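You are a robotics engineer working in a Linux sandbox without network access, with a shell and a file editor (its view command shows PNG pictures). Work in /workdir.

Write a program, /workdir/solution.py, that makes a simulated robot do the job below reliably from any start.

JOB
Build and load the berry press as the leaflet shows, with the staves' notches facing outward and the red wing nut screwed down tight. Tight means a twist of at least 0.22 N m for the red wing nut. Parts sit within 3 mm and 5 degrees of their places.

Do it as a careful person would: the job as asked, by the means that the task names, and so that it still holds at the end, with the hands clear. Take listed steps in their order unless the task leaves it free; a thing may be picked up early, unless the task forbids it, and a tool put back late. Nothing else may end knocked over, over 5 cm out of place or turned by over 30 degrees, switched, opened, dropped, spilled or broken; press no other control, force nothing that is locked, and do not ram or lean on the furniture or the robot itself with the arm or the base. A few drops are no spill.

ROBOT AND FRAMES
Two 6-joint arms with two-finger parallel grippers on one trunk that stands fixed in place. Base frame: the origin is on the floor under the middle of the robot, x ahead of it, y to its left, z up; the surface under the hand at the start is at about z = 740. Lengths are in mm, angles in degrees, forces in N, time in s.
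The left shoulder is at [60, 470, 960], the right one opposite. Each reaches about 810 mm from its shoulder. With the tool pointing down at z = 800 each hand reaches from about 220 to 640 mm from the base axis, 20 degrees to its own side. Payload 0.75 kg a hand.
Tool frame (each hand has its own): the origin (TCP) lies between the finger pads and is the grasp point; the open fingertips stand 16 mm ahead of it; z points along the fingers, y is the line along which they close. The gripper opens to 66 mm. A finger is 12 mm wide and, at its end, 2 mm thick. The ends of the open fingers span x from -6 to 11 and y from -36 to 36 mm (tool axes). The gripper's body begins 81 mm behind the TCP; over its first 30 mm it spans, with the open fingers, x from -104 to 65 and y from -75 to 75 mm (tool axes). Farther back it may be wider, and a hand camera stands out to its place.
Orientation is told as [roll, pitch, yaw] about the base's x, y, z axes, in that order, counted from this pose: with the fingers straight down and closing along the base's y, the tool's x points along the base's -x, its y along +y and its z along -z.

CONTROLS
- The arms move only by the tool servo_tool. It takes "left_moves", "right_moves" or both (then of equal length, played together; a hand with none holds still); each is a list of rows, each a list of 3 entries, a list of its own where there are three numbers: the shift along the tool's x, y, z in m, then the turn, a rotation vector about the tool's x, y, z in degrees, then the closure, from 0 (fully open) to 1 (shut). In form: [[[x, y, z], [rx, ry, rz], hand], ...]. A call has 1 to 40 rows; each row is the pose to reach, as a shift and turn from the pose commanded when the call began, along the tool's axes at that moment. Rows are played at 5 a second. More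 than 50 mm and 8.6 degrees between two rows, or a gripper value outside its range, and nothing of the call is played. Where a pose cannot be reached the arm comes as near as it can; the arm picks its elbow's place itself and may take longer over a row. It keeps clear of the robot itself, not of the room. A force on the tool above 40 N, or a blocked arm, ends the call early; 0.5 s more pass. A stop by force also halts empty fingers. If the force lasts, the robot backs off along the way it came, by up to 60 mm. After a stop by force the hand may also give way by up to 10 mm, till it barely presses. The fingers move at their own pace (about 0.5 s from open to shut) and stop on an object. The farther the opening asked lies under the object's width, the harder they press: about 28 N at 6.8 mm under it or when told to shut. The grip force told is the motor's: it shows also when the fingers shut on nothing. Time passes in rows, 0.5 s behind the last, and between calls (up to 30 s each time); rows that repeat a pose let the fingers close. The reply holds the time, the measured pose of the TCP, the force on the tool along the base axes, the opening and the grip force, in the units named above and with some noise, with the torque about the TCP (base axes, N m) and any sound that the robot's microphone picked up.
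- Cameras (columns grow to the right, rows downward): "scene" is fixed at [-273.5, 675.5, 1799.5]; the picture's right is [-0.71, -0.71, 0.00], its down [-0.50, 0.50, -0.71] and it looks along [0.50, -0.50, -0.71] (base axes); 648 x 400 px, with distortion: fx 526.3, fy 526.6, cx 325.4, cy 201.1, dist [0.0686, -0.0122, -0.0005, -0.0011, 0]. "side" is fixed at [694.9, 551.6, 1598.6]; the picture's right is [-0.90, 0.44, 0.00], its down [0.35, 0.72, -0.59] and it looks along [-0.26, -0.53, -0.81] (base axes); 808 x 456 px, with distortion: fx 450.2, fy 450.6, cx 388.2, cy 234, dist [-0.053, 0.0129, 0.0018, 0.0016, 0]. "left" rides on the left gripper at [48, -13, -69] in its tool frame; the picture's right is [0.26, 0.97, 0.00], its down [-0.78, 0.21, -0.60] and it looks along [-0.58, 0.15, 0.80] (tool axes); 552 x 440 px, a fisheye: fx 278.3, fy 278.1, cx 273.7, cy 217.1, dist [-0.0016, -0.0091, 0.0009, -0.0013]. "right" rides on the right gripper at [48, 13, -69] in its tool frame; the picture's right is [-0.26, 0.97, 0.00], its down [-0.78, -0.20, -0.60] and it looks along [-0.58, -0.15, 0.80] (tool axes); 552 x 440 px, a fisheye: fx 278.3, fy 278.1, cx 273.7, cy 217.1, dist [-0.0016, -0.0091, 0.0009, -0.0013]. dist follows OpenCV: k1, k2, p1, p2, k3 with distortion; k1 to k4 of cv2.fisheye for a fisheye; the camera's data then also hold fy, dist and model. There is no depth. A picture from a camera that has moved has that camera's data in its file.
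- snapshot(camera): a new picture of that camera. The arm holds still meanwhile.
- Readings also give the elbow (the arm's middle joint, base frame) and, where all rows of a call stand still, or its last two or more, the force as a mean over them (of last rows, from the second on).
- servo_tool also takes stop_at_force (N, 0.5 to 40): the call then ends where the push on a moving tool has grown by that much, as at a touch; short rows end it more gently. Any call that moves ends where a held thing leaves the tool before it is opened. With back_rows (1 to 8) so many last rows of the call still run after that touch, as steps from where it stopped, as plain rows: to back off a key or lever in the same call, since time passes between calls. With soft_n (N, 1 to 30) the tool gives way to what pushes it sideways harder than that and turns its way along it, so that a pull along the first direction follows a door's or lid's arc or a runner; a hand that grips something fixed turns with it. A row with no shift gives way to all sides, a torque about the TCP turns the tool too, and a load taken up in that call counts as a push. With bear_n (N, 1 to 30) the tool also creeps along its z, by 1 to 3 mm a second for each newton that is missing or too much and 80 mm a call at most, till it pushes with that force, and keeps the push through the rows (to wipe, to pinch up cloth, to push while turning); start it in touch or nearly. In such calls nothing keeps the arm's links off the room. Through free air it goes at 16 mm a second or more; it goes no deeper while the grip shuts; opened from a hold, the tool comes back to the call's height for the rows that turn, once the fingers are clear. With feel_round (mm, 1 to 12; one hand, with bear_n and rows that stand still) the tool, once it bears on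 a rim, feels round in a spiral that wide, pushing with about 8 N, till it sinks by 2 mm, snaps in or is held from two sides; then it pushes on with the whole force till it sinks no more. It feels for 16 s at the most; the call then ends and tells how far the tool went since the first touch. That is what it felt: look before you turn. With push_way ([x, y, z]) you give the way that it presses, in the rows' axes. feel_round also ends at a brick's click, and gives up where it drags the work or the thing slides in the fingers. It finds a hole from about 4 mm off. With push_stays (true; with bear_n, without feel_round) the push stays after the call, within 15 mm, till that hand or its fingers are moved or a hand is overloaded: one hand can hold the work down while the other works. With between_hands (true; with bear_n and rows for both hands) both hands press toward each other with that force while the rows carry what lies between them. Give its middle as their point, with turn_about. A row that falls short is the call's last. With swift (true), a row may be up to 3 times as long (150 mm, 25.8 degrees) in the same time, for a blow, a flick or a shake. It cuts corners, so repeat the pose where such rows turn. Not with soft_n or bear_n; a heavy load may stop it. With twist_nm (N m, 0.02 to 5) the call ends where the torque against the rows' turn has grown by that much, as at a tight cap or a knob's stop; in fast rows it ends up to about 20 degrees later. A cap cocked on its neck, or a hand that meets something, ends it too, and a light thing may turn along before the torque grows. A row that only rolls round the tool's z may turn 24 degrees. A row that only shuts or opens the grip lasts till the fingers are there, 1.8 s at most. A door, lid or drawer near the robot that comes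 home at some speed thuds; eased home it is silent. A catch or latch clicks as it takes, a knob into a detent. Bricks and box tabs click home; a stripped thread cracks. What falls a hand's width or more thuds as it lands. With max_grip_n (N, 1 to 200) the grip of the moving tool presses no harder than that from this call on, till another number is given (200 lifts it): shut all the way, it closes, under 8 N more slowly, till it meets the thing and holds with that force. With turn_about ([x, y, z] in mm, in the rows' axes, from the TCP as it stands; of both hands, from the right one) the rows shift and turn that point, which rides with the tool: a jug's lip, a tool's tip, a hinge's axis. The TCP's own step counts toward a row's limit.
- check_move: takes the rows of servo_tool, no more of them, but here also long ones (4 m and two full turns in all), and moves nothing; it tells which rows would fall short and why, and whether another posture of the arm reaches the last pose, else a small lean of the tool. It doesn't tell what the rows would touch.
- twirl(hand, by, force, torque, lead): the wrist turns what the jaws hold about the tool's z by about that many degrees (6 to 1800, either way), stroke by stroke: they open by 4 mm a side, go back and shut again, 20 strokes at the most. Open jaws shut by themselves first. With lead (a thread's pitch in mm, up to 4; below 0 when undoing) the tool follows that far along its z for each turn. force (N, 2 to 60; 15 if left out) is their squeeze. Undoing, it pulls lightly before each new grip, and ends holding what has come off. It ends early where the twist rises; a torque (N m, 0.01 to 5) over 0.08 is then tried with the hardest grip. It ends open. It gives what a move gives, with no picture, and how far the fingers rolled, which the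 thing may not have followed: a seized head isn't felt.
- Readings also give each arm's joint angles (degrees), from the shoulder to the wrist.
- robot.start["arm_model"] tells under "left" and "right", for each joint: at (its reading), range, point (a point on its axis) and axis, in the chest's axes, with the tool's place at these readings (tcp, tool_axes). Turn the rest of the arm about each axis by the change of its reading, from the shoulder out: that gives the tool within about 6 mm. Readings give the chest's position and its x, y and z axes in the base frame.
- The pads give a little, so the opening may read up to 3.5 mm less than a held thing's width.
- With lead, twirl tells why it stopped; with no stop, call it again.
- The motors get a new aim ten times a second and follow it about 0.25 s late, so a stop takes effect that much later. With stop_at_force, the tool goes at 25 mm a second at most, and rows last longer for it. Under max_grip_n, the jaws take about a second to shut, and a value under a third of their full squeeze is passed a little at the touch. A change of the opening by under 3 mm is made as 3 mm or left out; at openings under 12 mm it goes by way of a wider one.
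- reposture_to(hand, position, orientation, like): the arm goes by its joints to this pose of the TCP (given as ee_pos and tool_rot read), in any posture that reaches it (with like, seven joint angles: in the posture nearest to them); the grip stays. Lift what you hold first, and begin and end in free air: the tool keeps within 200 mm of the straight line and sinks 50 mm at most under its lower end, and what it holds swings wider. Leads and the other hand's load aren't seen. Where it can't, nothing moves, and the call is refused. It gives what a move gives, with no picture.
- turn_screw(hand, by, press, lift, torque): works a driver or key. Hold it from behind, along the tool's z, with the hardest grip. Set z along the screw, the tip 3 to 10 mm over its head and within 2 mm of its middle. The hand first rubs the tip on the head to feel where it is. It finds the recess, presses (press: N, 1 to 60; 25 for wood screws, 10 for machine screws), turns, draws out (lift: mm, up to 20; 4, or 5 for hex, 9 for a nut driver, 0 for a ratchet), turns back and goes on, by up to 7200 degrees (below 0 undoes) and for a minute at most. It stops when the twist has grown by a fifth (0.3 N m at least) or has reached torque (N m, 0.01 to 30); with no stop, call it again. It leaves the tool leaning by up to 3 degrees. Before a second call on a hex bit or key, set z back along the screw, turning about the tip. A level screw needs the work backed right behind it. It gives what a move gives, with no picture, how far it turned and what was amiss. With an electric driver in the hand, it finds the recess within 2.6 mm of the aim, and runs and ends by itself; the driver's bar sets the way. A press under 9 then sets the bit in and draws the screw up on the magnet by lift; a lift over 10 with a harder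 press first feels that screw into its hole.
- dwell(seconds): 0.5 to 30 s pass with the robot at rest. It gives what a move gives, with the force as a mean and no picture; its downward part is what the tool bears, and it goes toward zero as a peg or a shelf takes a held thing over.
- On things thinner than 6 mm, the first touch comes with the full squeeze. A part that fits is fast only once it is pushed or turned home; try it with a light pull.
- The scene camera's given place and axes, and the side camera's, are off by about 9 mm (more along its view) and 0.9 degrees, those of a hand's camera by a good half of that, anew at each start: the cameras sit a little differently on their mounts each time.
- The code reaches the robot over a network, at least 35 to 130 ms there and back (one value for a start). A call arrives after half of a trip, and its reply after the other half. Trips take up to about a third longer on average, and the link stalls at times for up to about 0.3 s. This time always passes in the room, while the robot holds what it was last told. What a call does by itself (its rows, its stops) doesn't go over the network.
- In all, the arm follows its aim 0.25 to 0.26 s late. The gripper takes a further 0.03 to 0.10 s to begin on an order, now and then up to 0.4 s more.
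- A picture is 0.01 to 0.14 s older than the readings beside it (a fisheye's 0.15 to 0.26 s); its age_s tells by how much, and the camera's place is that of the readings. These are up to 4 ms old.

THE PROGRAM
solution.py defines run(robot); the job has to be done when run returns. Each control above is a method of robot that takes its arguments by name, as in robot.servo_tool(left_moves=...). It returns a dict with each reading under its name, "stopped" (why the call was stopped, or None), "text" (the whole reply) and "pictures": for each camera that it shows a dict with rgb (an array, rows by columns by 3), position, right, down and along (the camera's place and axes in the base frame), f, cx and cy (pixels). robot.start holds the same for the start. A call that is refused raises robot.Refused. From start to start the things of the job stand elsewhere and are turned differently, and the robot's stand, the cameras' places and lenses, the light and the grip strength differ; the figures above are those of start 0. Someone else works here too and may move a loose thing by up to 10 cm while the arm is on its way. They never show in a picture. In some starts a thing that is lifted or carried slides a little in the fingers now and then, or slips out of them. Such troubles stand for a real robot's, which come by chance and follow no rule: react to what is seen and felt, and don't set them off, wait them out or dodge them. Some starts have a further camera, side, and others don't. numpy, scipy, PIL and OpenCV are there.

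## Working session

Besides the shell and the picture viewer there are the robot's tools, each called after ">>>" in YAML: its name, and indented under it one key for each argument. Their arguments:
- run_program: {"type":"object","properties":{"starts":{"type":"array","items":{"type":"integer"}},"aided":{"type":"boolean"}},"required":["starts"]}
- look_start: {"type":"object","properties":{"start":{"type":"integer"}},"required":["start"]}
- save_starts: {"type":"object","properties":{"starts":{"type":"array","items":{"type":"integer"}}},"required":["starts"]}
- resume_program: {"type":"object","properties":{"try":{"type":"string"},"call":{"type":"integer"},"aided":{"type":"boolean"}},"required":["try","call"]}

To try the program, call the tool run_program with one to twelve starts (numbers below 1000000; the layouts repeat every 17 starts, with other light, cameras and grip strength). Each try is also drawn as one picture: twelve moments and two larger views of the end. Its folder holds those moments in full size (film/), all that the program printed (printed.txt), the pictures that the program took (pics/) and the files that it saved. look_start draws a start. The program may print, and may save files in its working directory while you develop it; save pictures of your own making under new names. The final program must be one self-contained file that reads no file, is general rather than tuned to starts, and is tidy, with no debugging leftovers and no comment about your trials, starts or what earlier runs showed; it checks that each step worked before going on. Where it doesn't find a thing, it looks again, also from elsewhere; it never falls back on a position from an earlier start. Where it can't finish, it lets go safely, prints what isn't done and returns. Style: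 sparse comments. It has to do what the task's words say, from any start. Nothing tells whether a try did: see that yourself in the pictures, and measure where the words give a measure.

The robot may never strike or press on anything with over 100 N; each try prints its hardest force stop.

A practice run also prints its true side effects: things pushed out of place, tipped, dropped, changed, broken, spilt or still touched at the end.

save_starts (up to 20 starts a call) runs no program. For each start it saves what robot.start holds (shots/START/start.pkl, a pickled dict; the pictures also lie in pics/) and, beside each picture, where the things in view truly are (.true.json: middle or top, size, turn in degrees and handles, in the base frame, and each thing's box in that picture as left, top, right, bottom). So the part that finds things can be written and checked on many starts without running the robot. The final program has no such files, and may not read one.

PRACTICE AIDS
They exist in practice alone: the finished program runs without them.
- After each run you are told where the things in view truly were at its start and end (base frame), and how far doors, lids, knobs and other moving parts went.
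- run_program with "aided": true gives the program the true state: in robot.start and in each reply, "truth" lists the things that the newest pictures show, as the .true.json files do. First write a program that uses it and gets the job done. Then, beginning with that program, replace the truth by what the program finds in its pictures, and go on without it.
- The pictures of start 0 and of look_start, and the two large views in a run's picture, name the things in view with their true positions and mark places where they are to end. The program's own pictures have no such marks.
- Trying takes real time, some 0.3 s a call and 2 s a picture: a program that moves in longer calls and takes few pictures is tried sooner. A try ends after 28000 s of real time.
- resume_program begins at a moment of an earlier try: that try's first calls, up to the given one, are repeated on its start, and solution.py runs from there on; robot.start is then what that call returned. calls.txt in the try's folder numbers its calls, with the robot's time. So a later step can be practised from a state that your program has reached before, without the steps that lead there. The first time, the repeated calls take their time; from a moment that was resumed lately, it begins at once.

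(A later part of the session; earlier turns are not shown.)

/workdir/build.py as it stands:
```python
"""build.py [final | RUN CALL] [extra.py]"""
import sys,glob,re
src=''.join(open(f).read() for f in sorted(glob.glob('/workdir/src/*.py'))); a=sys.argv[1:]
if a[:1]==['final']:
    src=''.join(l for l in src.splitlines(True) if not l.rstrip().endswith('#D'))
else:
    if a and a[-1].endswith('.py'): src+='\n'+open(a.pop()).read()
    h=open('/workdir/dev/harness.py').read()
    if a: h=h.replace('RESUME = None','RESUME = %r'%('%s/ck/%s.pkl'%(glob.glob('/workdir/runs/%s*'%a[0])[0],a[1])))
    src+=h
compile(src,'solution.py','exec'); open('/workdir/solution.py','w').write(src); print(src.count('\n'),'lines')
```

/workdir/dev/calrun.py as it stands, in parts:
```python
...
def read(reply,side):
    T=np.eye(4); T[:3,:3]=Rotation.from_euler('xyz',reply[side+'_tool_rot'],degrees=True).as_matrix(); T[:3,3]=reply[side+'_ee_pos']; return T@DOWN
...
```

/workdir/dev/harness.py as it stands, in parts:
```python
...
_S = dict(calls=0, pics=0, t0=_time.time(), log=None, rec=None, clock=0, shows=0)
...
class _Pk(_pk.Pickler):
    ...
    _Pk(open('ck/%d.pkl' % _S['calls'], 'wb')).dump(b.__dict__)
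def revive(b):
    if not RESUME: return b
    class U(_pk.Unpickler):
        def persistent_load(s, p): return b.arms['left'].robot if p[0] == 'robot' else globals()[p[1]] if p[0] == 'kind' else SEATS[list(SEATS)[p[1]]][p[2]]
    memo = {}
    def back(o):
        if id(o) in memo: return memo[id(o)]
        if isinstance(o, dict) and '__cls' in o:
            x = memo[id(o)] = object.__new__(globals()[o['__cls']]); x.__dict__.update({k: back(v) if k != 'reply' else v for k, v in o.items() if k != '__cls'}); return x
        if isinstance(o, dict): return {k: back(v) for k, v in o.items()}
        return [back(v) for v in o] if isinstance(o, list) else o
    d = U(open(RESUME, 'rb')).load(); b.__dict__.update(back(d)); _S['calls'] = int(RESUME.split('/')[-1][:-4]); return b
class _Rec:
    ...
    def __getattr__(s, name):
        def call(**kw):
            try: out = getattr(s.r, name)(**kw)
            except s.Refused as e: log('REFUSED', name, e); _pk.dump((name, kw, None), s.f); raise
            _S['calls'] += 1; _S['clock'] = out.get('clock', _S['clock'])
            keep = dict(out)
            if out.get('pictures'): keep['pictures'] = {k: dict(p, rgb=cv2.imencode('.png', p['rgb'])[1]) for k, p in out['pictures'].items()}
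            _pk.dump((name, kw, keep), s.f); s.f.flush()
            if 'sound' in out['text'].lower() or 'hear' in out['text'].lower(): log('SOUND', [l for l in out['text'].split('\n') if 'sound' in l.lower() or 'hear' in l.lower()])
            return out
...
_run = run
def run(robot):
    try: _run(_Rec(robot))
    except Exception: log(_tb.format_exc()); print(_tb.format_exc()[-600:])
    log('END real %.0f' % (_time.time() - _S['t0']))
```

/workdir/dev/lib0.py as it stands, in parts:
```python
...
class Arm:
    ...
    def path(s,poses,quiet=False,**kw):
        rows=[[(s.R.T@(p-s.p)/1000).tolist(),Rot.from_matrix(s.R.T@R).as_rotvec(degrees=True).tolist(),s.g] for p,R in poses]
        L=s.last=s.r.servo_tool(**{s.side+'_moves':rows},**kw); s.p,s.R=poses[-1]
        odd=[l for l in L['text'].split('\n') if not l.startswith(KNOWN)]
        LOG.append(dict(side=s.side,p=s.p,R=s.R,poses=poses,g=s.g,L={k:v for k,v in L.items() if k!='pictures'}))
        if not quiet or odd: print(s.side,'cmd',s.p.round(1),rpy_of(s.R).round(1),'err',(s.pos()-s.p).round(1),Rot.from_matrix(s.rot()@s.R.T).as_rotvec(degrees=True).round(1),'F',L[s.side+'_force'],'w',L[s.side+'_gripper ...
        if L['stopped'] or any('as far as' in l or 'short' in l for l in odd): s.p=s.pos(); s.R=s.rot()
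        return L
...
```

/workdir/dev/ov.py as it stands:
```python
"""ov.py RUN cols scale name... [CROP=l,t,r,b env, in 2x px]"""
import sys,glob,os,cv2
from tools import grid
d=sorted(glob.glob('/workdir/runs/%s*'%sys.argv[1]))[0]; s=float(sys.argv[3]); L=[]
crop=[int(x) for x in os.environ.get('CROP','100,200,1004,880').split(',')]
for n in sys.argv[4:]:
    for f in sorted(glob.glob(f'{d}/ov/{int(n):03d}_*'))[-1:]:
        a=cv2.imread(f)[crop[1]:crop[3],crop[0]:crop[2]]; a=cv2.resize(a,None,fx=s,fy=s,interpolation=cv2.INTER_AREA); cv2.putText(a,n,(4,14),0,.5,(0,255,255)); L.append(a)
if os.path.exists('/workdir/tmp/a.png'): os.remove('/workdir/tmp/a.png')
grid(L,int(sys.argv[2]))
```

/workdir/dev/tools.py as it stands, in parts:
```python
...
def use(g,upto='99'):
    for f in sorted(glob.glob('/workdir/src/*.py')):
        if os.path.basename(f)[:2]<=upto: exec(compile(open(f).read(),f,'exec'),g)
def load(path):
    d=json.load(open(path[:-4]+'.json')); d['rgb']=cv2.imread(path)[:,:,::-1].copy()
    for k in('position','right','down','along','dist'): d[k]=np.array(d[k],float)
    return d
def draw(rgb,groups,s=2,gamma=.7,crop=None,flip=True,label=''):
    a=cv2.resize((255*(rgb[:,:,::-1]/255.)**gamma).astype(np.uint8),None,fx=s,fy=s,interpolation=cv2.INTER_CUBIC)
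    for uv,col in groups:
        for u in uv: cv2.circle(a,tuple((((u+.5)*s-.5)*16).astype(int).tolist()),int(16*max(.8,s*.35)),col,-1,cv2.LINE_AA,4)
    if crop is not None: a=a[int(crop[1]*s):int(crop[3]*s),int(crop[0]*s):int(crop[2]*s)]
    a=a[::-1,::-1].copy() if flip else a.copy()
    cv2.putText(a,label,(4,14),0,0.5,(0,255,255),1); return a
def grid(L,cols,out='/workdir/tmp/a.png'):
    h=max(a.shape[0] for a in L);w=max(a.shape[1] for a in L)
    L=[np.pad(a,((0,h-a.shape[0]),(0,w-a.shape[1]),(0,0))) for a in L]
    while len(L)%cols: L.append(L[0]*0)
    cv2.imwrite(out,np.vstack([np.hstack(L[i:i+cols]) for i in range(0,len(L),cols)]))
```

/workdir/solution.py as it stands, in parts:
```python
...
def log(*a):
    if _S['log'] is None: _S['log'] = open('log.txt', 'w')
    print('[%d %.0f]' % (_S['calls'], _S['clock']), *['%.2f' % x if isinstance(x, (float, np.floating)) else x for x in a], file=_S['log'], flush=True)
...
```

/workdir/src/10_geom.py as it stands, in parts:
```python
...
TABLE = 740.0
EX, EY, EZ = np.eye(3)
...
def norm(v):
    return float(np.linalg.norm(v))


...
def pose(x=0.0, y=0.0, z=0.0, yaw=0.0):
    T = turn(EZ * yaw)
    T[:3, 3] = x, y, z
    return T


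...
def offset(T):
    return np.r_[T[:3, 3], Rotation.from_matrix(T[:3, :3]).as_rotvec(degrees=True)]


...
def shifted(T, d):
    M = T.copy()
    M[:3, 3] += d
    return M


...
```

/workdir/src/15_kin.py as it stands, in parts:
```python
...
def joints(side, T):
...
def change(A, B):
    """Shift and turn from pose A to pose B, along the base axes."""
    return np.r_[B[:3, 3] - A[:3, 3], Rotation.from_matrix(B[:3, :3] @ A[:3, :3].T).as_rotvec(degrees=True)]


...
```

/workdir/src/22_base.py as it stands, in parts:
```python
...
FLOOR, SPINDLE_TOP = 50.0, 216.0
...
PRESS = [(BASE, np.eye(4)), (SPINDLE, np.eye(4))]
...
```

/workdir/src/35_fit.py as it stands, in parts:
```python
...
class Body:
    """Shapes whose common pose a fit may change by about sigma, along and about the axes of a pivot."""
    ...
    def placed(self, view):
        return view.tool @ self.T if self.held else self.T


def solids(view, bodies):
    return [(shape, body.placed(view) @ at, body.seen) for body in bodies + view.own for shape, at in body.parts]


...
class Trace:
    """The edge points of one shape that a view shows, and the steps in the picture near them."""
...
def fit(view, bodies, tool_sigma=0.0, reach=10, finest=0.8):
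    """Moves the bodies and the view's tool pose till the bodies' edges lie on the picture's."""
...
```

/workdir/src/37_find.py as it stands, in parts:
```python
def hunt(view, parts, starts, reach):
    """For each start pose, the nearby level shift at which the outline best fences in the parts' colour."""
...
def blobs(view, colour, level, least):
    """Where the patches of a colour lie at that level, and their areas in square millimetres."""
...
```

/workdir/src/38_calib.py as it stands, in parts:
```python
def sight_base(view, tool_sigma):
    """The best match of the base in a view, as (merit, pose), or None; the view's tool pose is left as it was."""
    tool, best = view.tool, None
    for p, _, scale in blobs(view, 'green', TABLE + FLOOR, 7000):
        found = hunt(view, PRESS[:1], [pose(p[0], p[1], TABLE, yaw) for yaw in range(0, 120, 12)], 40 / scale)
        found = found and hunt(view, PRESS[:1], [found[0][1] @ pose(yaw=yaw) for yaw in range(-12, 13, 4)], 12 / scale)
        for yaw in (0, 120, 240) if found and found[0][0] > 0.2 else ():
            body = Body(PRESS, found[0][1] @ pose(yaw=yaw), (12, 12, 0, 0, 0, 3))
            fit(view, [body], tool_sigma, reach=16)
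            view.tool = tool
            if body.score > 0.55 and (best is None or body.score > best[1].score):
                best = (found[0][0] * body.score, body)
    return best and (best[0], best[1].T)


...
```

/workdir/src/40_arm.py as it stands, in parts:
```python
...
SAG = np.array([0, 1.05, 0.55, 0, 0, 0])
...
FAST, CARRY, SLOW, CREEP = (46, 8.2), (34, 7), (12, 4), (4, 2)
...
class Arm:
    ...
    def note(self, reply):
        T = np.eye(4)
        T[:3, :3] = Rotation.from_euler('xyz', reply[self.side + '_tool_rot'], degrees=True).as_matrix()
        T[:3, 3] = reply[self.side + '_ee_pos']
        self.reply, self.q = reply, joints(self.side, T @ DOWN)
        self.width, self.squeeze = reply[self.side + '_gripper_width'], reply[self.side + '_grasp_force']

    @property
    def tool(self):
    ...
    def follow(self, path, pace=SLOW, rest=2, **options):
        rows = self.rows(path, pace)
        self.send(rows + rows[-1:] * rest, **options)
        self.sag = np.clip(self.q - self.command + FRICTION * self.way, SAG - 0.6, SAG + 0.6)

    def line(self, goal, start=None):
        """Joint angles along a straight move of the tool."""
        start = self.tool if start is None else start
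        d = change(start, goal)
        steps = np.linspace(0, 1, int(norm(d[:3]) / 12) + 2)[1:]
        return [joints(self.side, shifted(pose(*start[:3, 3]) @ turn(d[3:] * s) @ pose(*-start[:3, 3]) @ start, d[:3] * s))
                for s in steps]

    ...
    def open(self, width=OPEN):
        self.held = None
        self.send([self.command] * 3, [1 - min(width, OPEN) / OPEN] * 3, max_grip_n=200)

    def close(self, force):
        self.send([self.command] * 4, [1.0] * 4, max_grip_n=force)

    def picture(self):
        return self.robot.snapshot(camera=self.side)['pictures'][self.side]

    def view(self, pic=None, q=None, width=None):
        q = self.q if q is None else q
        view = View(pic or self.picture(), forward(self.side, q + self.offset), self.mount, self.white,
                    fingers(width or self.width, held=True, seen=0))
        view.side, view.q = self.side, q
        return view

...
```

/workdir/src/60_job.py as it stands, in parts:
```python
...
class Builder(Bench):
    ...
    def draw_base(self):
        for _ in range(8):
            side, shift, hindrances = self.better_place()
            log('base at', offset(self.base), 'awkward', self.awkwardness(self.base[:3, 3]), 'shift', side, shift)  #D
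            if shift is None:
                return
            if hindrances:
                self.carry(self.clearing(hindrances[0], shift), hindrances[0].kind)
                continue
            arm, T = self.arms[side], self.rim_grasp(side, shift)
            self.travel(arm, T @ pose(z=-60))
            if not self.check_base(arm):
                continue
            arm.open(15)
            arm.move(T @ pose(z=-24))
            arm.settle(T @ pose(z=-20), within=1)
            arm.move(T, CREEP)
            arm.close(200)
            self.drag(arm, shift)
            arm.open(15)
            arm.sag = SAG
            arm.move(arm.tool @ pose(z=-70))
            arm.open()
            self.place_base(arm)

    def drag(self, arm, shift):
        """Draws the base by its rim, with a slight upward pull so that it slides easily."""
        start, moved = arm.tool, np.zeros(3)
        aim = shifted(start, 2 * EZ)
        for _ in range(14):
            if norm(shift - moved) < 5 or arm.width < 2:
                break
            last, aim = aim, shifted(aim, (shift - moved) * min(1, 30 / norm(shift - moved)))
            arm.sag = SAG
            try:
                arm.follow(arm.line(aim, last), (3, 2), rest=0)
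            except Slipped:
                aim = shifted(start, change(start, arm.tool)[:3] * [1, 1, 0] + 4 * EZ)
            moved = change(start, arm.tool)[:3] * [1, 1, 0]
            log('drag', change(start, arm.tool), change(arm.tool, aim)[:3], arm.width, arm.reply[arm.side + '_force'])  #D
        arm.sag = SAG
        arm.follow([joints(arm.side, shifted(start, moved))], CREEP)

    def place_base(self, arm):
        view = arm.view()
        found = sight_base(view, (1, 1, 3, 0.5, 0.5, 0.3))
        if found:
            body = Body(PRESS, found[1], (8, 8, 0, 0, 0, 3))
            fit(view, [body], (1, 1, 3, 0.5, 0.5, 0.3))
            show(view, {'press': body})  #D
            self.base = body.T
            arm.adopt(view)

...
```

```bash
cd /workdir && cat > lg <<'E'
#!/bin/bash
# lg RUN [pattern] : compact log
f=$(ls -d /workdir/runs/$1* | head -1)/log.txt
grep -v '^left_\|^rig\|^  ' $f | grep -E "${2:-.}" | sed -E 's/ +/ /g; s/\[ /[/g; s/ \]/]/g; s/-0\.([] ])/0\1/g; s/\.([] ])/\1/g' | cut -c1-${W:-150}
E
chmod +x lg; ./lg 014 | head -150
```

```text
[30 0] base at [386.5 19 740 0 0 -84.2] awkward 105.57 shift left [-51.9 46.9 0]
[31 40] arrived [-1.6 -3.3 -1 0.1 0.2 0.1]
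[39 49] settled [-0.3 0 2.9 0.5 0.2 0]
[42 56] drag [-10.3 16.2 2.1 -1.5 -1.3 0] [-11.9 3.9 -0.1] 6.50 [17.9, -23.3, -13.1]
[43 59] drag [-29.1 33.6 5.4 -2 -1.5 0.7] [-17.3 4.3 -3.4] 6.10 [18.5, -20.0, -11.3]
[44 61] STOPPED stopped in row 4 (left hand): the held thing left the tool; the commanded pose is now the measured one clock: 60.6
[44 61] drag [-55.1 40.7 4 -0.2 0 0.2] [0 0 0] 0.00 [-0.4, -1.2, 0.8]
[49 69] base at [386.5 19 740 0 0 -84.2] awkward 105.57 shift left [-51.9 46.9 0]
[51 72] arrived [1 -11.7 33.2 -3.4 -2.4 0.6]
[52 72] base at [386.5 19 740 0 0 -84.2] awkward 105.57 shift left [-51.9 46.9 0]
[53 74] STOPPED stopped in row 5 (left hand): the force on the tool passed its limit at 42 N (the readings are from after the stop); the commanded pos
lef
[53 74] Traceback (most recent call last):
<run_path>.Slipped: stopped in row 5 (left hand): the force on the tool passed its limit at 42 N (the readings are from after the stop); the commanded
[53 74] END real 43
```

```bash
cd /workdir && cat > dev/rec.py <<'E'
import pickle,glob,cv2,numpy as np
def rec(run):
    f=open(sorted(glob.glob('/workdir/runs/%s*'%run))[0]+'/rec.pkl','rb'); L=[]
    try:
        while 1: L.append(pickle.load(f))
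    except EOFError: pass
    for r in L[1:]:
        for p in ((r[2] or {}).get('pictures') or {}).values(): p['rgb']=cv2.imdecode(p['rgb'],1)
    return L
E
cd dev && python3 - <<'E'
from rec import *; from tools import grid
L=rec('014'); P=[]
for i,(n,kw,o) in enumerate(L[1:],31):
    if o is None: print(i,n,'refused'); continue
    print(i,n,len(kw.get('left_moves',[])),o.get('left_ee_pos'),o.get('left_tool_rot'),o.get('left_force'),o.get('left_gripper_width'),list(o.get('pictures',{})))
    for p in o.get('pictures',{}).values(): P.append(p['rgb'][::-1,::-1,::-1].copy())
import os; os.remove('../tmp/a.png'); grid(P[:3],3)
E
```

```text
31 servo_tool 21 [309.2, 79.1, 866.8] [-2.2, -0.6, -132.2] [1.2, -0.7, 4.8] 65.9 []
32 snapshot 0 None None None None ['left']
33 servo_tool 3 [308.8, 80.1, 863.7] [-2.3, -0.5, -132.6] [-3.5, 5.0, 1.4] 15.1 []
34 servo_tool 5 [315.1, 86.3, 833.6] [-1.4, 0.0, -132.1] [-2.1, 2.2, 2.8] 15.1 []
35 servo_tool 3 [308.7, 79.4, 831.8] [-1.5, -0.7, -132.3] [-5.3, 10.3, 1.6] 15.1 []
36 servo_tool 3 [310.1, 84.4, 828.5] [-1.9, -0.1, -132.1] [0.1, 0.8, 1.3] 15.1 []
37 servo_tool 2 [309.0, 84.4, 826.6] [-1.8, -0.5, -132.3] [2.7, -4.8, 2.2] 15.1 []
38 servo_tool 2 [309.9, 84.8, 826.4] [-1.8, -0.4, -132.2] [-2.9, 5.4, 1.6] 15.1 []
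39 servo_tool 2 [310.5, 83.2, 826.5] [-1.3, -0.6, -132.2] [0.2, 0.6, 1.3] 15.1 []
40 servo_tool 7 [309.7, 82.1, 813.5] [-1.2, -0.6, -132.2] [-2.6, 5.2, 4.5] 15.1 []
41 servo_tool 4 [310.6, 81.6, 812.8] [-1.1, -0.5, -130.7] [-2.4, 4.8, 4.2] 6.5 []
42 servo_tool 13 [300.4, 97.9, 814.6] [0.9, -0.7, -130.7] [17.9, -23.3, -13.1] 6.5 []
43 servo_tool 11 [281.7, 115.3, 817.8] [1.3, -0.9, -129.9] [18.5, -20.0, -11.3] 6.1 []
44 servo_tool 9 [255.8, 122.4, 816.6] [-1.0, -0.5, -130.4] [-0.4, -1.2, 0.8] 0.0 []
45 servo_tool 6 [255.5, 124.2, 808.8] [-1.4, -0.1, -130.3] [-0.7, 1.4, 3.3] 0.0 []
46 servo_tool 3 [255.5, 124.5, 808.4] [-1.5, -0.1, -130.4] [0.6, 0.6, 2.8] 15.1 []
47 servo_tool 9 [254.9, 124.2, 878.1] [-1.5, 0.1, -130.3] [0.7, -1.5, -6.0] 15.1 []
48 servo_tool 3 [254.8, 124.0, 878.1] [-1.5, 0.1, -130.2] [1.0, 1.2, 0.3] 65.5 []
49 snapshot 0 None None None None ['left']
50 reposture_to 0 [254.8, 124.0, 878.1] [-1.5, 0.1, -130.2] [-0.1, 0.1, -2.8] 65.5 []
51 servo_tool 6 [311.0, 71.8, 902.3] [2.3, -1.3, -131.7] [-10.8, 13.9, 34.1] 63.4 []
52 snapshot 0 None None None None ['left']
53 servo_tool 5 [306.3, 73.6, 887.3] [0.3, -1.1, -130.2] [-4.1, 5.2, -7.3] 64.1 []
```

View /workdir/tmp/a.png

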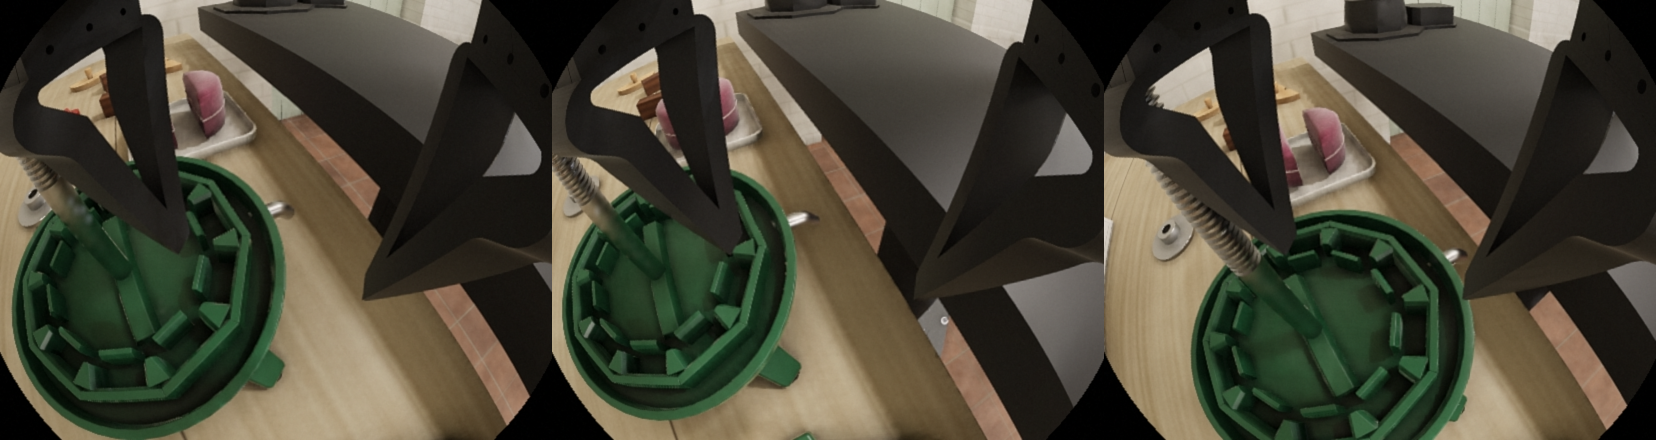

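```bash
cd /workdir && python3 - <<'E'
p='dev/harness.py'; s=open(p).read()
s=s.replace("""def revive(b):
    if not RESUME: return b""","""def revive(b):
    _S['b'] = b
    if not RESUME: return b""")
s=s.replace("""            _pk.dump((name, kw, keep), s.f); s.f.flush()
""","""            keep['call'] = _S['calls']; _pk.dump((name, kw, keep), s.f); s.f.flush()
            if name == 'snapshot' and _S.get('b'): _os.makedirs('ck', exist_ok=True); _Pk(open('ck/%d.pkl' % _S['calls'], 'wb')).dump(_S['b'].__dict__)
""")
s=s.replace("""    try: _run(_Rec(robot))
    except Exception: log(_tb.format_exc()); print(_tb.format_exc()[-600:])""","""    try: _run(_Rec(robot))
    except Exception: log(_tb.format_exc()); print(_tb.format_exc().split('\\n')[-2][:100])""")
open(p,'w').write(s)
E
cat > dev/replay.py <<'E'
"""state(run,call) -> builder at that checkpoint, whose arms' picture() gives the recorded one"""
from tools import *
from rec import rec as _rec
import functools,time
use(globals()); exec(open('/workdir/dev/harness.py').read())
def log(*a): print(*['%.2f'%x if isinstance(x,(float,np.floating)) else x for x in a])
SHOWN=[]
def overlay(view,bodies,s=2,label=''):
    B=list(bodies.values()) if isinstance(bodies,dict) else bodies; th=solids(view,B); G=[]
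    for b in B:
        for sh,at in b.parts if b.seen else ():
            t=Trace(view,sh,b.placed(view)@at,th); G+=[(t.uv[t.rim],(0,255,255) if b.held else (0,0,255)),(t.uv[~t.rim],(255,255,0) if b.held else (255,0,255))]
    return draw(view.pic['rgb'],G,s=s,label=label)
def show(view,bodies): SHOWN.append((view,bodies))
def out(L,cols=2,crop=None,s=1):
    if os.path.exists('/workdir/tmp/a.png'): os.remove('/workdir/tmp/a.png')
    if crop: L=[a[crop[1]:crop[3],crop[0]:crop[2]] for a in L]
    grid([cv2.resize(a,None,fx=s,fy=s,interpolation=cv2.INTER_AREA) for a in L],cols)
@functools.lru_cache(3)
def calls(run): return {r[2]['call']:r for r in _rec(run)[1:] if r[2]}
class Fake(_Rec):
    start=pickle.load(open('/workdir/shots/0/start.pkl','rb'))
    def __init__(s,run,call): s.run,s.call=run,call
    def snapshot(s,camera): return calls(s.run)[s.call][2]
def state(run,call):
    global RESUME
    RESUME=sorted(glob.glob('/workdir/runs/%s*'%run))[0]+'/ck/%d.pkl'%call
    b=revive(Builder(Fake(run,call)))
    try: b.arm=b.arms[calls(run)[call][1]['camera']]
    except KeyError: pass
    return b
E
cd dev && python3 - <<'E'
from replay import *
import replay
b=state('012',30) if 0 else None
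replay.RESUME='/workdir/runs/012_start0/ck/30.pkl'; b=revive(Builder(Fake('014',0)))
L=replay._rec('014'); arm=b.arms['left']; arm.note(L[48-30][2]); v=arm.view(L[49-30][2]['pictures']['left'])
for p,a,scale in blobs(v,'green',TABLE+FLOOR,7000):
    print(p,a,scale)
    f=hunt(v,PRESS[:1],[pose(p[0],p[1],TABLE,y) for y in range(0,120,12)],40/scale); print([(round(m,2),offset(T)[[0,1,5]]) for m,T in f[:3]])
    f=hunt(v,PRESS[:1],[f[0][1]@pose(yaw=y) for y in range(-12,13,4)],12/scale); print([(round(m,2),offset(T)[[0,1,5]]) for m,T in f[:3]])
    tool=v.tool
    for y in (0,120,240):
        B=Body(PRESS,f[0][1]@pose(yaw=y),(12,12,0,0,0,3)); fit(v,[B],(1,1,3,.5,.5,.3),reach=16); v.tool=tool; print(B.score,offset(B.T))
E
```

```text
[342.7  81.4 790. ] 17666.6204442457 0.6804307585626297
[(np.float32(0.3), array([369.7,  39.1,  36. ])), (np.float32(0.29), array([369.8,  38.4,  84. ])), (np.float32(0.29), array([370.1,  37.9, 108. ]))]
[(np.float32(0.15), array([362. ,  44.6,  36. ])), (np.float32(0.15), array([362. ,  44.7,  48. ])), (np.float32(0.15), array([362. ,  44.7,  44. ]))]
0.5299436519960821 [353.2  53.5 740.   -0.   -0.   35.1]
0.5263930682882006 [353.3  53.7 740.   -0.    0.  155.1]
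0.7444159023157115 [353.2  53.4 740.    0.   -0.  -84.9]
```

```bash
cd /workdir && python3 - <<'E'
p='src/60_job.py'; s=open(p).read()
a=s.index("    def drag(self"); b=s.index("    def place_base(self")
s=s[:a]+'''    def drag(self, arm, shift):
        """Draws the base by its rim, keeping the fingers from climbing out."""
        start, moved = arm.tool, np.zeros(3)
        aim = shifted(start, -10 * EZ)
        for _ in range(20):
            if norm(shift - moved) < 5 or arm.width < 2:
                break
            last, aim = aim, shifted(aim, (shift - moved) * min(1, 20 / norm(shift - moved)))
            arm.sag = SAG
            try:
                arm.follow(arm.line(aim, last), (3, 2), rest=0)
                aim = shifted(aim, np.clip(0.5 * (arm.force[2] - 1), -5, 5) * EZ)
            except Slipped:
                aim = shifted(start, change(start, arm.tool)[:3] * [1, 1, 0] - 8 * EZ)
            moved = change(start, arm.tool)[:3] * [1, 1, 0]
            log('drag', change(start, arm.tool), change(arm.tool, aim)[:3], arm.width, arm.force)  #D
        arm.sag = SAG
        arm.follow([joints(arm.side, shifted(start, moved))], CREEP)

'''+s[b:]
s=s.replace("            arm.close(200)\n            self.drag","            arm.close(200)\n            log('rim', change(T, arm.tool))  #D\n            self.drag")
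s=s.replace("arm.reply[arm.side + '_force']","arm.force")
open(p,'w').write(s)
p='src/40_arm.py'; s=open(p).read()
s=s.replace("""        self.width, self.squeeze = reply[self.side + '_gripper_width'], reply[self.side + '_grasp_force']
""","""        self.width, self.squeeze = reply[self.side + '_gripper_width'], reply[self.side + '_grasp_force']
        self.force = np.array(reply[self.side + '_force'])
"""); open(p,'w').write(s)
p='src/38_calib.py'; s=open(p).read()
s=s.replace("found[0][0] > 0.2 else","found[0][0] > 0.1 else"); open(p,'w').write(s)
E
python3 build.py 012_start0 30
```

```text
1621 lines
```

>>> resume_program:
  try: "012_start0"
  call: 30

```text
start 0: the program ran to its end; ended at 877 s after 574 calls; force stops 1, the hardest at 46 N; side effects: bp hoop is still touched; picture: runs/015_start0/film.png
truly, at the start (base frame, mm): press base middle [372.0, 18.0, 848.0], turned -84.0 degrees; oak stave middle [458.0, 373.0, 795.0], turned -63.0 degrees; oak stave middle [479.0, 334.0, 795.0], turned -63.0 degrees; oak stave middle [499.0, 295.0, 795.0], turned -63.0 degrees; oak stave middle [519.0, 255.0, 795.0], turned -63.0 degrees; oak stave middle [539.0, 216.0, 795.0], turned -63.0 degrees; oak stave middle [512.0, 400.0, 795.0], turned -63.0 degrees; oak stave middle [532.0, 361.0, 795.0], turned -63.0 degrees; oak stave middle [552.0, 322.0, 795.0], turned -63.0 degrees; oak stave middle [572.0, 283.0, 795.0], turned -63.0 degrees; oak stave middle [592.0, 244.0, 795.0], turned -63.0 degrees; green hoop middle [291.0, 272.0, 748.0], turned -82.0 degrees; pulp bag middle [336.0, -188.0, 775.0], turned -89.0 degrees; half board middle [301.0, -461.0, 760.0], turned -73.0 degrees; press block middle [383.0, -319.0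, 758.0], turned 79.0 degrees; pulp bag middle [266.0, -189.0, 775.0], turned 91.0 degrees
truly, at the end (base frame, mm): press base middle [321.0, 67.0, 848.0], turned -83.0 degrees; oak stave middle [278.0, 60.0, 852.0], turned -82.0 degrees; oak stave middle [283.0, 25.0, 838.0], turned -48.0 degrees; oak stave middle [330.0, -85.0, 747.0], turned -94.0 degrees; oak stave middle [384.0, 37.0, 838.0], turned 61.0 degrees; oak stave middle [380.0, -37.0, 747.0], turned 119.0 degrees; oak stave middle [392.0, 75.0, 838.0], turned 97.0 degrees; oak stave middle [376.0, 111.0, 838.0], turned 133.0 degrees; oak stave middle [341.0, 127.0, 838.0], turned 170.0 degrees; oak stave middle [274.0, 98.0, 838.0], turned -120.0 degrees; oak stave middle [304.0, 123.0, 838.0], turned -155.0 degrees; green hoop middle [326.0, 143.0, 900.0], turned 64.0 degrees; pulp bag middle [301.0, 64.0, 821.0], turned 96.0 degrees; half board middle [301.0, -461.0, 760.0], turned -73.0 degrees; press block middle [383.0, -319.0, 758.0], turned 79.0 degrees; pulp bag middle [359.0, 74.0, 821.0], turned -82.0 degrees
<run_path>.Slipped: stopped in row 16 (left hand): the force on the tool passed its limit at 46 N (t
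```

```bash
cd /workdir && ./lg 015 | head -120
```

```text
[30 0] base at [386.5 19 740 0 0 -84.2] awkward 105.57 shift left [-51.9 46.9 0]
[31 40] arrived [-0.7 -2.9 -0.9 -0.1 0 -0.1]
[39 49] settled [-0.4 -0.3 -1.5 0.6 0.3 -0.1]
[41 54] rim [1.2 -0.3 0.3 -0.3 -0.3 1.5]
[42 56] drag [-2 3.5 0 -2.6 -2 0.7] [-12.9 9.9 -13.5] 6.80 [17 -25.1 -6]
[43 58] drag [-11.2 15.4 0.1 -3.4 -2.5 0.4] [-18.7 11.1 -14.2] 6.80 [20.2 -25 -0.3]
[44 60] drag [-23.4 27.7 0.3 -3.6 -2.4 0.8] [-22.4 11.1 -15.1] 6.80 [20.9 -22.6 -0.3]
[45 62] drag [-37.3 39.2 0.3 -3.7 -2.4 1.4] [-25.1 10.8 -16] 6.80 [21.8 -20.8 -0.8]
[46 64] drag [-49.7 48.6 -0.9 -3.8 -2.5 2.1] [-27.3 9.1 -15.5] 6.80 [20.3 -18.3 -0.5]
[51 74] base at [334.9 68.3 740 0 0 -83.4] awkward 2.15 shift None None
[51 74] MARK draw_base real 47
[51 74] plan pulp bag 0 cost 5.6 18 [81, 81]
[51 74] move right 55 lean 12 [271.5 -186.9 744] [364.2 71.7 790] True
[52 80] arrived [-0.8 1.5 2.2 0.4 -0.8 0]
[53 84] arrived [3.2 2.6 1.9 0.2 -0.1 0.2]
[54 84] sight pulp bag score 0.83 merit 0.76 [-3 1.2 0 0 0 0.3] [0.7 2.1 8.8 -0.2 1.4 0]
[56 87] settled [0.4 -0.1 0.6 -0.6 0.1 0.4]
[57 89] settled [1.2 -0.5 -0.6 0.3 0.1 0]
[58 91] gripped 34.20 33.62 16.60 [-0.5 0 0.3 -0.3 -0.3 0.1]
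[60 92] lifted 0.79 [-1.1 -0.3 -1.6 0.4 0.1 -1.3]
[62 102] arrived [1.7 -0.4 -6.7 -0.2 0.2 0.1]
[63 102] aim press 0.73 held 0.66 [-1.4 -0.2 -1.9 0.4 -1.2 -0.3] [0.2 0.8 0.1 -0.4 -0.4 0]
[70 111] settled [0.8 -1.1 5.3 0.1 0 0.1]
[71 111] aim press 0.72 held 0.69 [-0.2 0 0 0 1.1 0.1] [0.1 0 -0.4 0 0.1 0.1]
[71 111] gate [0.8 -1.8 5.3 -1 -0.2 0.1]
[78 119] settled [-0.1 -1 -2.3 0.3 -0.5 0.2]
[79 119] aim press 0.72 held 0.69 [-0.1 -0.1 0 0.2 0.1 0.3] [-0.3 -0.2 0.1 0 -0.1 -0.1]
[79 119] gate [0.4 -0.7 -2.4 0.2 -0.8 0.5]
[80 122] lowered to 9.50 [1.2 -1 -7.7 -0.1 -0.8 0.3] [1.1 2.4 1.4]
[81 123] lowered to -2 [1 -1.2 -0.9 -0.2 -0.7 0.1] [1.6 2.9 2.5]
[85 128] PLACED pulp bag score 0.66 [-0.3 1.7 -2.2 -0.6 1.1 1.1]
[85 128] MARK pulp bag0 real 112
[85 128] plan pulp bag 1 cost 8.9 14 [81]
[85 128] move right 78 lean 35 [341.5 -186.7 744] [305.6 64.9 790] True
[86 131] arrived [0 -1 0.3 0 0 -0.1]
[87 131] sight pulp bag score 0.62 merit 0.41 [6.3 -1.2 0 0 0 1.8] [0.5 2.8 8.7 0.1 -0.4 0]
[91 137] settled [-0.5 -0.4 -0.5 -0.1 -0.3 0.1]
[92 139] settled [0.3 0.9 0.6 -0.2 -0.1 -0.1]
[93 141] gripped 36.40 33.62 16.70 [0.1 -1.4 -0.7 0.1 0 0.1]
[95 143] lifted 0.52 [-0.9 -1.2 -2.6 -0.2 3.5 -2.6]
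[97 153] arrived [-3.3 -1.6 -1.1 -0.4 -0.1 0.3]
[98 153] aim press 0.71 held 0.43 [-1.6 -0.8 -1.7 1.6 2.7 -1.1] [-0.2 1.9 -0.5 0.2 0.2 0.4]
[103 160] settled [-0.4 -0.2 0.4 0 0.4 -0.4]
[104 160] aim press 0.66 held 0.42 [0 -0.2 0 -0.2 -0.2 -0.2] [-0.3 0 0.3 -0.1 0 0]
[104 160] gate [0.1 -0.3 0.1 -0.1 0.3 -0.7]
[105 162] lowered to 9.50 [0 -2 -10.4 -0.7 0.2 -0.4] [0.4 -0.7 2.3]
[106 164] lowered to -2 [-0.1 -5 -4.8 -1.1 0.9 -0.8] [-0.4 0.9 5.5]
[108 169] arrived [-4.6 -1.8 -4 -0.4 -0.1 0.4]
[109 169] aim press 0.73 held 0.36 [-0.9 -0.1 0.6 -0.7 3.3 0.4] [-0.2 1 -0.2 0.2 0.1 0.3]
[115 178] settled [-0.4 -0.3 1.9 0.4 0.1 0.5]
[116 178] aim press 0.65 held 0.41 [-0.7 0.2 1.4 0.8 1.2 -0.6] [-0.6 0.2 -0.1 -0.1 0.1 0.2]
[116 178] gate [-0.3 -0.7 3.2 1.6 1.2 0.3]
[121 183] settled [-1.7 0.4 -1.6 -0.3 -0.1 0]
[122 183] aim press 0.64 held 0.40 [-0.6 -0.1 0.1 0.1 0.3 -0.5] [0.5 0.3 0.5 0 0 -0.1]
[122 183] gate [-2.5 -0.3 -2.3 -0.1 0.3 -0.2]
[128 190] settled [0.7 0.8 -2 -0.7 -0.4 0.1]
[129 190] aim press 0.63 held 0.44 [-0.6 0.1 0.6 0.2 0 -0.7] [-0.1 0 -0.3 0 0 0]
[129 190] gate [0.5 0 -1.7 -0.8 0.2 -0.1]
[130 193] lowered to 9.50 [-1.4 -2 -11.6 -1.2 0.7 -0.4] [-1.4 -1.8 3.7]
[131 194] lowered to -2 [-1.1 -6.8 -5.6 -1.9 1.6 -0.9] [-1.7 0.2 6.7]
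[133 200] arrived [-0.5 0.5 -3.4 -0.3 -0.1 0.3]
[134 200] aim press 0.71 held 0.49 [-0.1 -0.1 -4.6 -0.1 -0.3 0.2] [-0.3 0.5 -0.1 0.1 0 0.2]
[139 207] settled [-1.7 1.4 1 -0.4 0.3 0.1]
[140 207] aim press 0.63 held 0.51 [-0.2 0.1 -0.5 0.2 0.2 0.2] [0 0.2 -0.1 0 0.1 -0.1]
[140 207] gate [-1.7 1.5 0.6 -0.2 0.2 0.4]
[143 210] settled [-0.5 0 0.1 -0.7 0.1 0.2]
[144 210] aim press 0.63 held 0.51 [1.1 0.5 -0.8 -0.1 0.3 1.5] [0.2 -0.2 0.4 -0.1 0.1 0]
[144 210] gate [0.1 2 0 -0.2 -0.9 1.2]
[148 214] settled [0.8 0.9 -1.3 -0.6 -0.3 0.1]
[149 214] aim press 0.63 held 0.49 [0.3 -0.1 0.1 0.2 -0.7 -0.1] [-0.1 0.2 -0.2 0 0 0.1]
[149 214] gate [0.7 0.3 -1 -1.3 -0.2 0.1]
[150 216] lowered to 9.50 [-0.5 -1.1 -11.9 -1.6 0.1 -0.3] [-2 -3.7 1.2]
[151 218] lowered to -2 [-1.6 -5.1 -5 -2.5 0.8 -0.3] [-0.6 -0.1 5.5]
[156 227] PLACED pulp bag score 0.43 [0.7 0.1 -1.5 2.3 -0.7 -0.4]
[156 227] MARK pulp bag1 real 247
[156 227] plan stave 8 cost 1.9 43 [29, 31, 39, 40, 38, 21, 26, 32, 35, 33]
[156 227] move left 9 lean 0 [545.1 217.2 748] [361 11.3 790] True
[157 233] arrived [-2.9 -2.5 6.4 -0.3 -0.9 -0.3]
[158 236] arrived [-1.1 -4.6 1.7 -0.4 0 -0.2]
[159 236] rack [np.float64(3.3749256272617445), np.float64(2.7781415571712453)]
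[159 236] sight stave score 0.66 merit 0.39 [0 0.4 0 0.2 0.3 0.8] [0 -0.3 0.4 -0.1 0.1 -0.1]
[163 242] settled [-0.1 0.3 -0.1 -0.2 0.1 0.3]
[164 244] settled [-1.2 -0.3 -1.6 -0.1 0.2 -0.1]
[165 246] gripped 7.60 8.40 28.10 [0.9 0.8 0.5 0.1 0 0.2]
[167 248] lifted 0.53 [-0.3 0.6 1 -2.3 0.3 -1]
[168 252] arrived [-0.3 2 0.4 0.2 0.1 -0.3]
[169 252] aim press 0.64 held 0.48 [-0.5 0.6 -0.7 -2.1 -3.2 -0.1] [-0.1 0.4 -2.5 0.6 0.1 0]
[172 257] settled [-0.1 0 -0.2 -0.1 0.6 -0.1]
[173 257] aim press 0.64 held 0.49 [-0.3 -0.2 0 -0.2 0 0.6] [0.1 -0.7 -0.3 0.2 0.1 -0.1]
[173 257] gate [-0.3 0.1 0.1 -0.5 0.5 0.6]
[174 259] lowered to 9.50 [-1.8 1.8 -16.4 -0.1 0.8 0.8] [-5.8 7.7 8.5]
[176 263] arrived [-1.3 -1.3 -3.1 0.2 -0.3 -0.3]
[177 263] aim press 0.64 held 0.48 [0.2 0 0.2 -0.1 -0.4 0.6] [0 0 -1.9 0.4 0.2 0]
[182 270] settled [0.6 0.5 2.7 0.4 -0.6 -0.4]
[183 270] aim press 0.64 held 0.48 [-0.4 0 -0.1 -0.1 0.2 0.1] [0.2 -0.1 -0.1 0.1 0 0]
[183 270] gate [0.4 0.4 2.7 0.3 -0.8 -0.3]
[184 272] lowered to 9.50 [-0.6 3.2 -16.5 1 -0.6 -0.3] [6.5 -8.3 12]
[186 276] arrived [0.1 -0.7 -2.4 -0.3 -0.2 -0.3]
[187 276] aim press 0.63 held 0.47 [0.4 0 0.1 -0.1 -0.5 0.3] [0 -0.1 -1 0.2 0.1 -0.1]
[189 280] settled [-0.2 -0.1 1 0.1 -0.4 0.1]
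[190 280] aim press 0.63 held 0.48 [-0.5 0 0.1 0 0.5 0.1] [0 -0.1 -0.1 0.1 0 0]
[190 280] gate [0 -0.1 1.2 0.2 -0.7 0.2]
[191 281] lowered to 9.50 [-1.2 2.1 -16.4 0.7 -0.5 0.1] [5.3 -7.4 13.2]
[196 290] PLACED stave score 0.07 [0 -0.6 0 0.4 -0.1 0.1]
[196 290] MARK stave0 real 337
[196 290] plan stave 9 cost 2.1 15 [32, 39, 41, 38, 21, 26, 32, 35, 33]
[196 290] move left 9 lean 0 [525.2 256.5 748] [389.5 37.6 790] True
[197 295] arrived [-0.7 1.5 -0.3 0 -0.1 -0.3]
[198 295] sight stave score 0.69 merit 0.37 [0.4 1 0 1.2 -0.1 -1.3] [0.7 -0.4 1.9 -0.2 -0.6 0]
[206 305] settled [-0.4 0.3 -1.8 0 0.2 -0.3]
[209 309] settled [-0.1 -0.6 2.8 -0.5 0 0.2]
[210 311] gripped 7.60 8.40 27.80 [0.7 0.4 -2.2 0.5 -0.2 0.3]
[212 313] lifted 0.62 [-1.3 0.5 -1.4 1.3 0.3 0.2]
[213 318] arrived [1.6 -0.6 -1.9 0 -0.1 -0.2]
[214 318] aim press 0.63 held 0.49 [-1.1 0.6 -0.7 -2.1 -3.3 -0.8] [-0.2 0.5 -0.5 0 0.2 0]
[220 326] settled [1.6 -0.9 -2.6 -0.5 -0.2 0.1]
[221 326] aim press 0.66 held 0.46 [-0.5 0.1 0.4 -0.1 -0.2 0.4] [0 0.2 0.2 0 -0.1 0.1]
[221 326] gate [1.3 -2 -2.3 -0.8 -0.1 0.4]
[226 332] settled [0.1 -0.6 0.7 0.3 0.1 -0.1]
[227 332] aim press 0.66 held 0.49 [-0.2 0.1 0.5 0 0 0.3] [0.1 0 0.1 0 0 0]
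```

```bash
cd /workdir && ./lg 015 'move|lowered|PLACED|lifted|STOP' | tail -n +22 | cut -c1-120; cd dev; python3 ov.py 015 3 0.5 159 167 173 196 227 255
```

```text
[212 313] lifted 0.62 [-1.3 0.5 -1.4 1.3 0.3 0.2]
[228 334] lowered to 9.50 [-2.6 2 -16.8 0.9 0.5 0.2] [3.1 -4.7 13]
[236 345] lowered to 9.50 [-1.4 4.3 -15.6 0.7 0.5 0] [5.3 -5.8 11.7]
[259 371] lowered to 9.50 [-0.2 -0.1 -12 0.3 -0.5 0.3] [5 -5 11.1]
[260 373] lowered to -2 [-3.4 3.1 -12 1.5 0.3 0] [2.2 -2.3 22]
[265 381] PLACED stave score 0.59 [0.4 -0.6 0 -1.1 -0.8 -0.1]
[265 381] move left 9 lean 0 [505.4 295.8 748] [322.5 6.9 790] True
[274 396] lifted 0.63 [0.2 -0.3 -0.8 0.7 0 0.7]
[294 420] lowered to 9.50 [-2.9 2.6 -17.4 0.8 0.7 0.5] [4.3 -6.4 15.5]
[301 430] lowered to 9.50 [-2.3 1.6 -17.9 0.6 0.7 -0.3] [4.7 -5.6 15.4]
[316 448] lowered to 9.50 [-3.5 5.4 -19.1 1 1.5 0.2] [3.1 -4.4 16.4]
[320 454] PLACED stave score 0.09 [-0.3 0.3 0 -0.1 -0.1 -0.1]
[320 454] move left 0 lean 0 [519.2 401.4 748] [397.1 75.6 790] True
[332 476] move left 0 lean 1 [518.2 401.4 748] [397.1 75.6 790] True
[341 491] move left 0 lean 1 [517.3 402.1 748] [397.1 75.6 790] True
[354 510] move left 0 lean 1 [519.2 401.7 748] [397.1 75.6 790] True
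[367 528] lifted 0.52 [3.9 0.6 0.5 1.2 -1.4 0.2]
[375 545] lowered to 9.50 [1.1 0.3 -7.8 0.3 -0.2 0.3] [1.1 0.1 5]
[376 546] lowered to -2 [0.9 0.9 1.6 0.3 -0.3 0.3] [0.5 -0.5 4.5]
[379 551] PLACED stave score 0.56 [0.1 0 0.3 0.1 -0.1 0.6]
[379 551] move left 9 lean 0 [485.5 335 748] [288.7 25.9 790] True
[388 565] lifted 0.61 [0.1 0 -1 0.9 0.6 0.4]
[393 575] lowered to 9.50 [-4.3 0.6 -10.3 0.9 0.5 -1.1] [1.3 -1.5 4.7]
[394 577] lowered to -2 [-4.1 1.1 1.3 0.8 0.3 -1.5] [1.3 -0.2 10.9]
[397 581] PLACED stave score 0.61 [-1.3 0.2 0.8 0.3 1.4 -1.3]
[397 581] move left 0 lean 0 [539 362.1 748] [381 110.8 790] True
[406 599] lifted 0.50 [0.3 0.3 1.3 0.6 0.5 0.6]
[415 614] lowered to 9.50 [0.3 1 -13.2 -0.1 0.4 0.1] [1.2 -1.5 4.1]
[428 630] lowered to 9.50 [0.8 -0.2 -8.4 -0.1 -0.3 0.1] [1.1 -1.8 4]
[429 631] lowered to -2 [0.9 -0.1 2.3 -0.1 -0.3 0.1] [2 -2.1 7]
[432 635] PLACED stave score 0.52 [0.8 0.1 -0.1 0.5 -0.9 0]
[432 635] move left 9 lean 0 [465.6 374.3 748] [272.6 61.1 790] True
[445 654] lifted 0.56 [-1.9 0.8 -0.2 -2 -3.7 -1.7]
[461 674] lowered to 9.50 [-2.1 -0.6 -14.3 -0.2 0.4 0.3] [3.4 -4.5 15.7]
[484 700] lowered to 9.50 [-1.2 -0.4 -13.4 0 0.3 -0.2] [3.7 -5.1 13.7]
[494 712] lowered to 9.50 [-1.2 1.6 -13.5 0.4 -0.2 -0.1] [2.5 -4 10.3]
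[499 720] PLACED stave score 0.23 [1.7 1.7 0.1 -1.4 0.5 0.4]
[499 720] move left 0 lean 0 [558.9 322.8 748] [347.2 129.8 790] True
[512 742] lifted 0.44 [-0.2 -0.1 1.8 -0.5 -1 0.5]
[529 766] lowered to 9.50 [0.6 0.3 -7.7 0 0.3 0.1] [0.9 -1.1 3.3]
[530 768] lowered to -2 [0.5 0.9 1.8 0 0.2 0.2] [0.6 0 6.9]
[533 772] PLACED stave score 0.44 [0.2 -0.2 0.6 0.7 0.3 -0.2]
[533 772] move left 9 lean 0 [578.8 283.6 748] [280.2 99.1 790] True
[544 788] lifted 0.62 [-0.9 0.5 -0.5 1.5 0.6 0.6]
[551 799] lowered to 9.50 [0 -0.5 -10.9 0.3 0.1 1] [0.4 -1.1 4.6]
[552 801] lowered to -2 [-0.2 -0.7 2.1 0.3 0 0.9] [1.1 -0.3 7.1]
[555 805] PLACED stave score 0.50 [0.6 -2.8 0.4 -3.1 -0.2 0.4]
[555 805] move left 11 lean 12 [598.6 244.3 748] [308.7 125.3 790] True
[567 825] lifted 0.69 [-0.6 0.7 0.4 0.5 0 -0.9]
[587 849] lowered to 9.50 [0.4 -1.2 -9.5 -0.4 0.1 0] [1.8 -1 4.1]
[588 850] lowered to -2 [-0.3 -0.2 1.9 -0.6 -0.1 -0.2] [1.3 -1.9 8.2]
[591 855] PLACED stave score 0.37 [0 0 -0.4 -0.3 0.8 0.3]
[591 855] move left 5 lean 0 [297.9 272.3 740] [334.9 68.3 867.3] True
[603 873] lifted 0.24 [-2.2 0 -0.6 -0.2 2.4 0]
[604 877] STOPPED stopped in row 16 (left hand): the force on the tool passed its limit at 46 N (the readings are from a
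```

View /workdir/tmp/a.png

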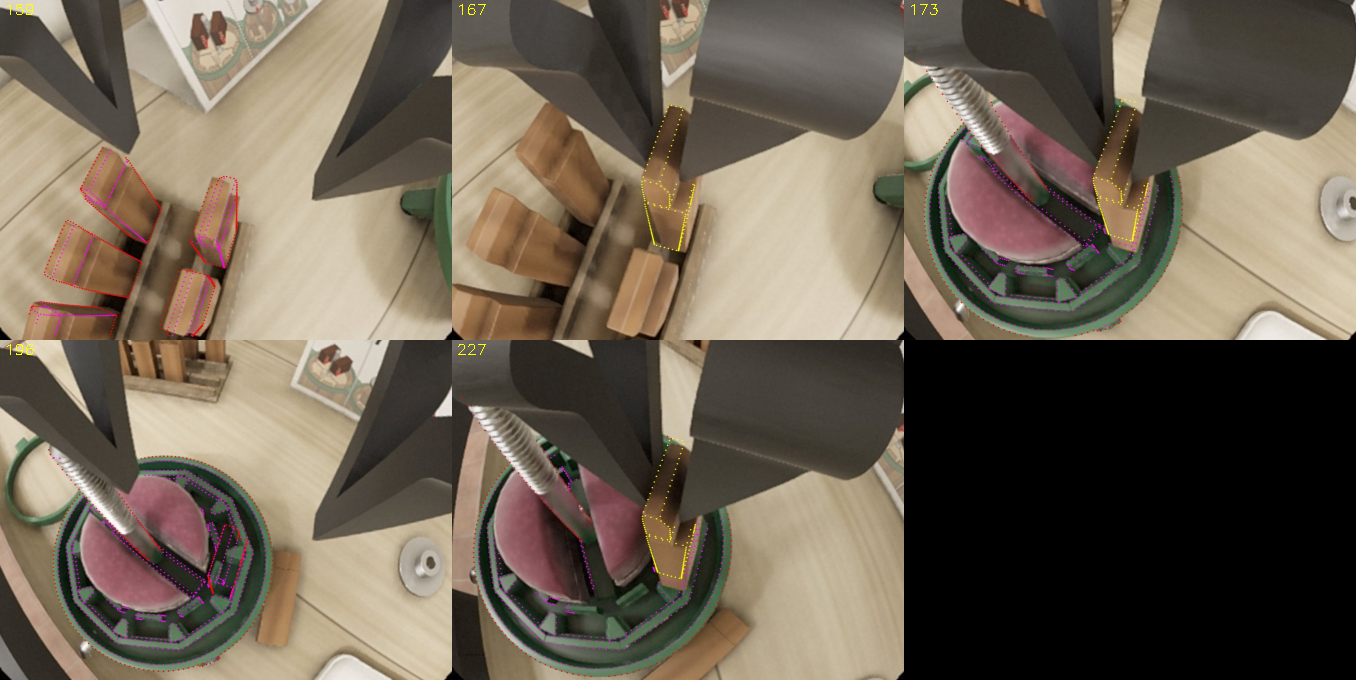

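```bash
cd /workdir/dev; CROP=500,340,740,760 python3 ov.py 015 4 1.6 167 173 388 392; ls ../runs/015_start0/ov | tr '\n' ' ' | cut -c1-900
```

```text
032_1.jpg 051_2.jpg 054_3.jpg 060_4.jpg 063_5.jpg 071_6.jpg 079_7.jpg 085_8.jpg 087_9.jpg 095_10.jpg 098_11.jpg 104_12.jpg 109_13.jpg 116_14.jpg 122_15.jpg 129_16.jpg 134_17.jpg 140_18.jpg 144_19.jpg 149_20.jpg 156_21.jpg 159_22.jpg 159_23.jpg 167_24.jpg 169_25.jpg 173_26.jpg 177_27.jpg 183_28.jpg 187_29.jpg 190_30.jpg 196_31.jpg 198_32.jpg 212_33.jpg 214_34.jpg 221_35.jpg 227_36.jpg 231_37.jpg 235_38.jpg 239_39.jpg 245_40.jpg 252_41.jpg 258_42.jpg 265_43.jpg 267_44.jpg 274_45.jpg 276_46.jpg 283_47.jpg 290_48.jpg 293_49.jpg 297_50.jpg 300_51.jpg 304_52.jpg 311_53.jpg 315_54.jpg 320_55.jpg 323_56.jpg 335_57.jpg 344_58.jpg 357_59.jpg 367_60.jpg 370_61.jpg 374_62.jpg 379_63.jpg 382_64.jpg 388_65.jpg 390_66.jpg 392_67.jpg 397_68.jpg 400_69.jpg 406_70.jpg 408_71.jpg 414_72.jpg 418_73.jpg 425_74.jpg 427_75.jpg 432_76.jpg 435_77.jpg 445_78.jpg 447_79.jpg 451_80.jpg 457_81.jpg 460_82.jpg 464_83.
```

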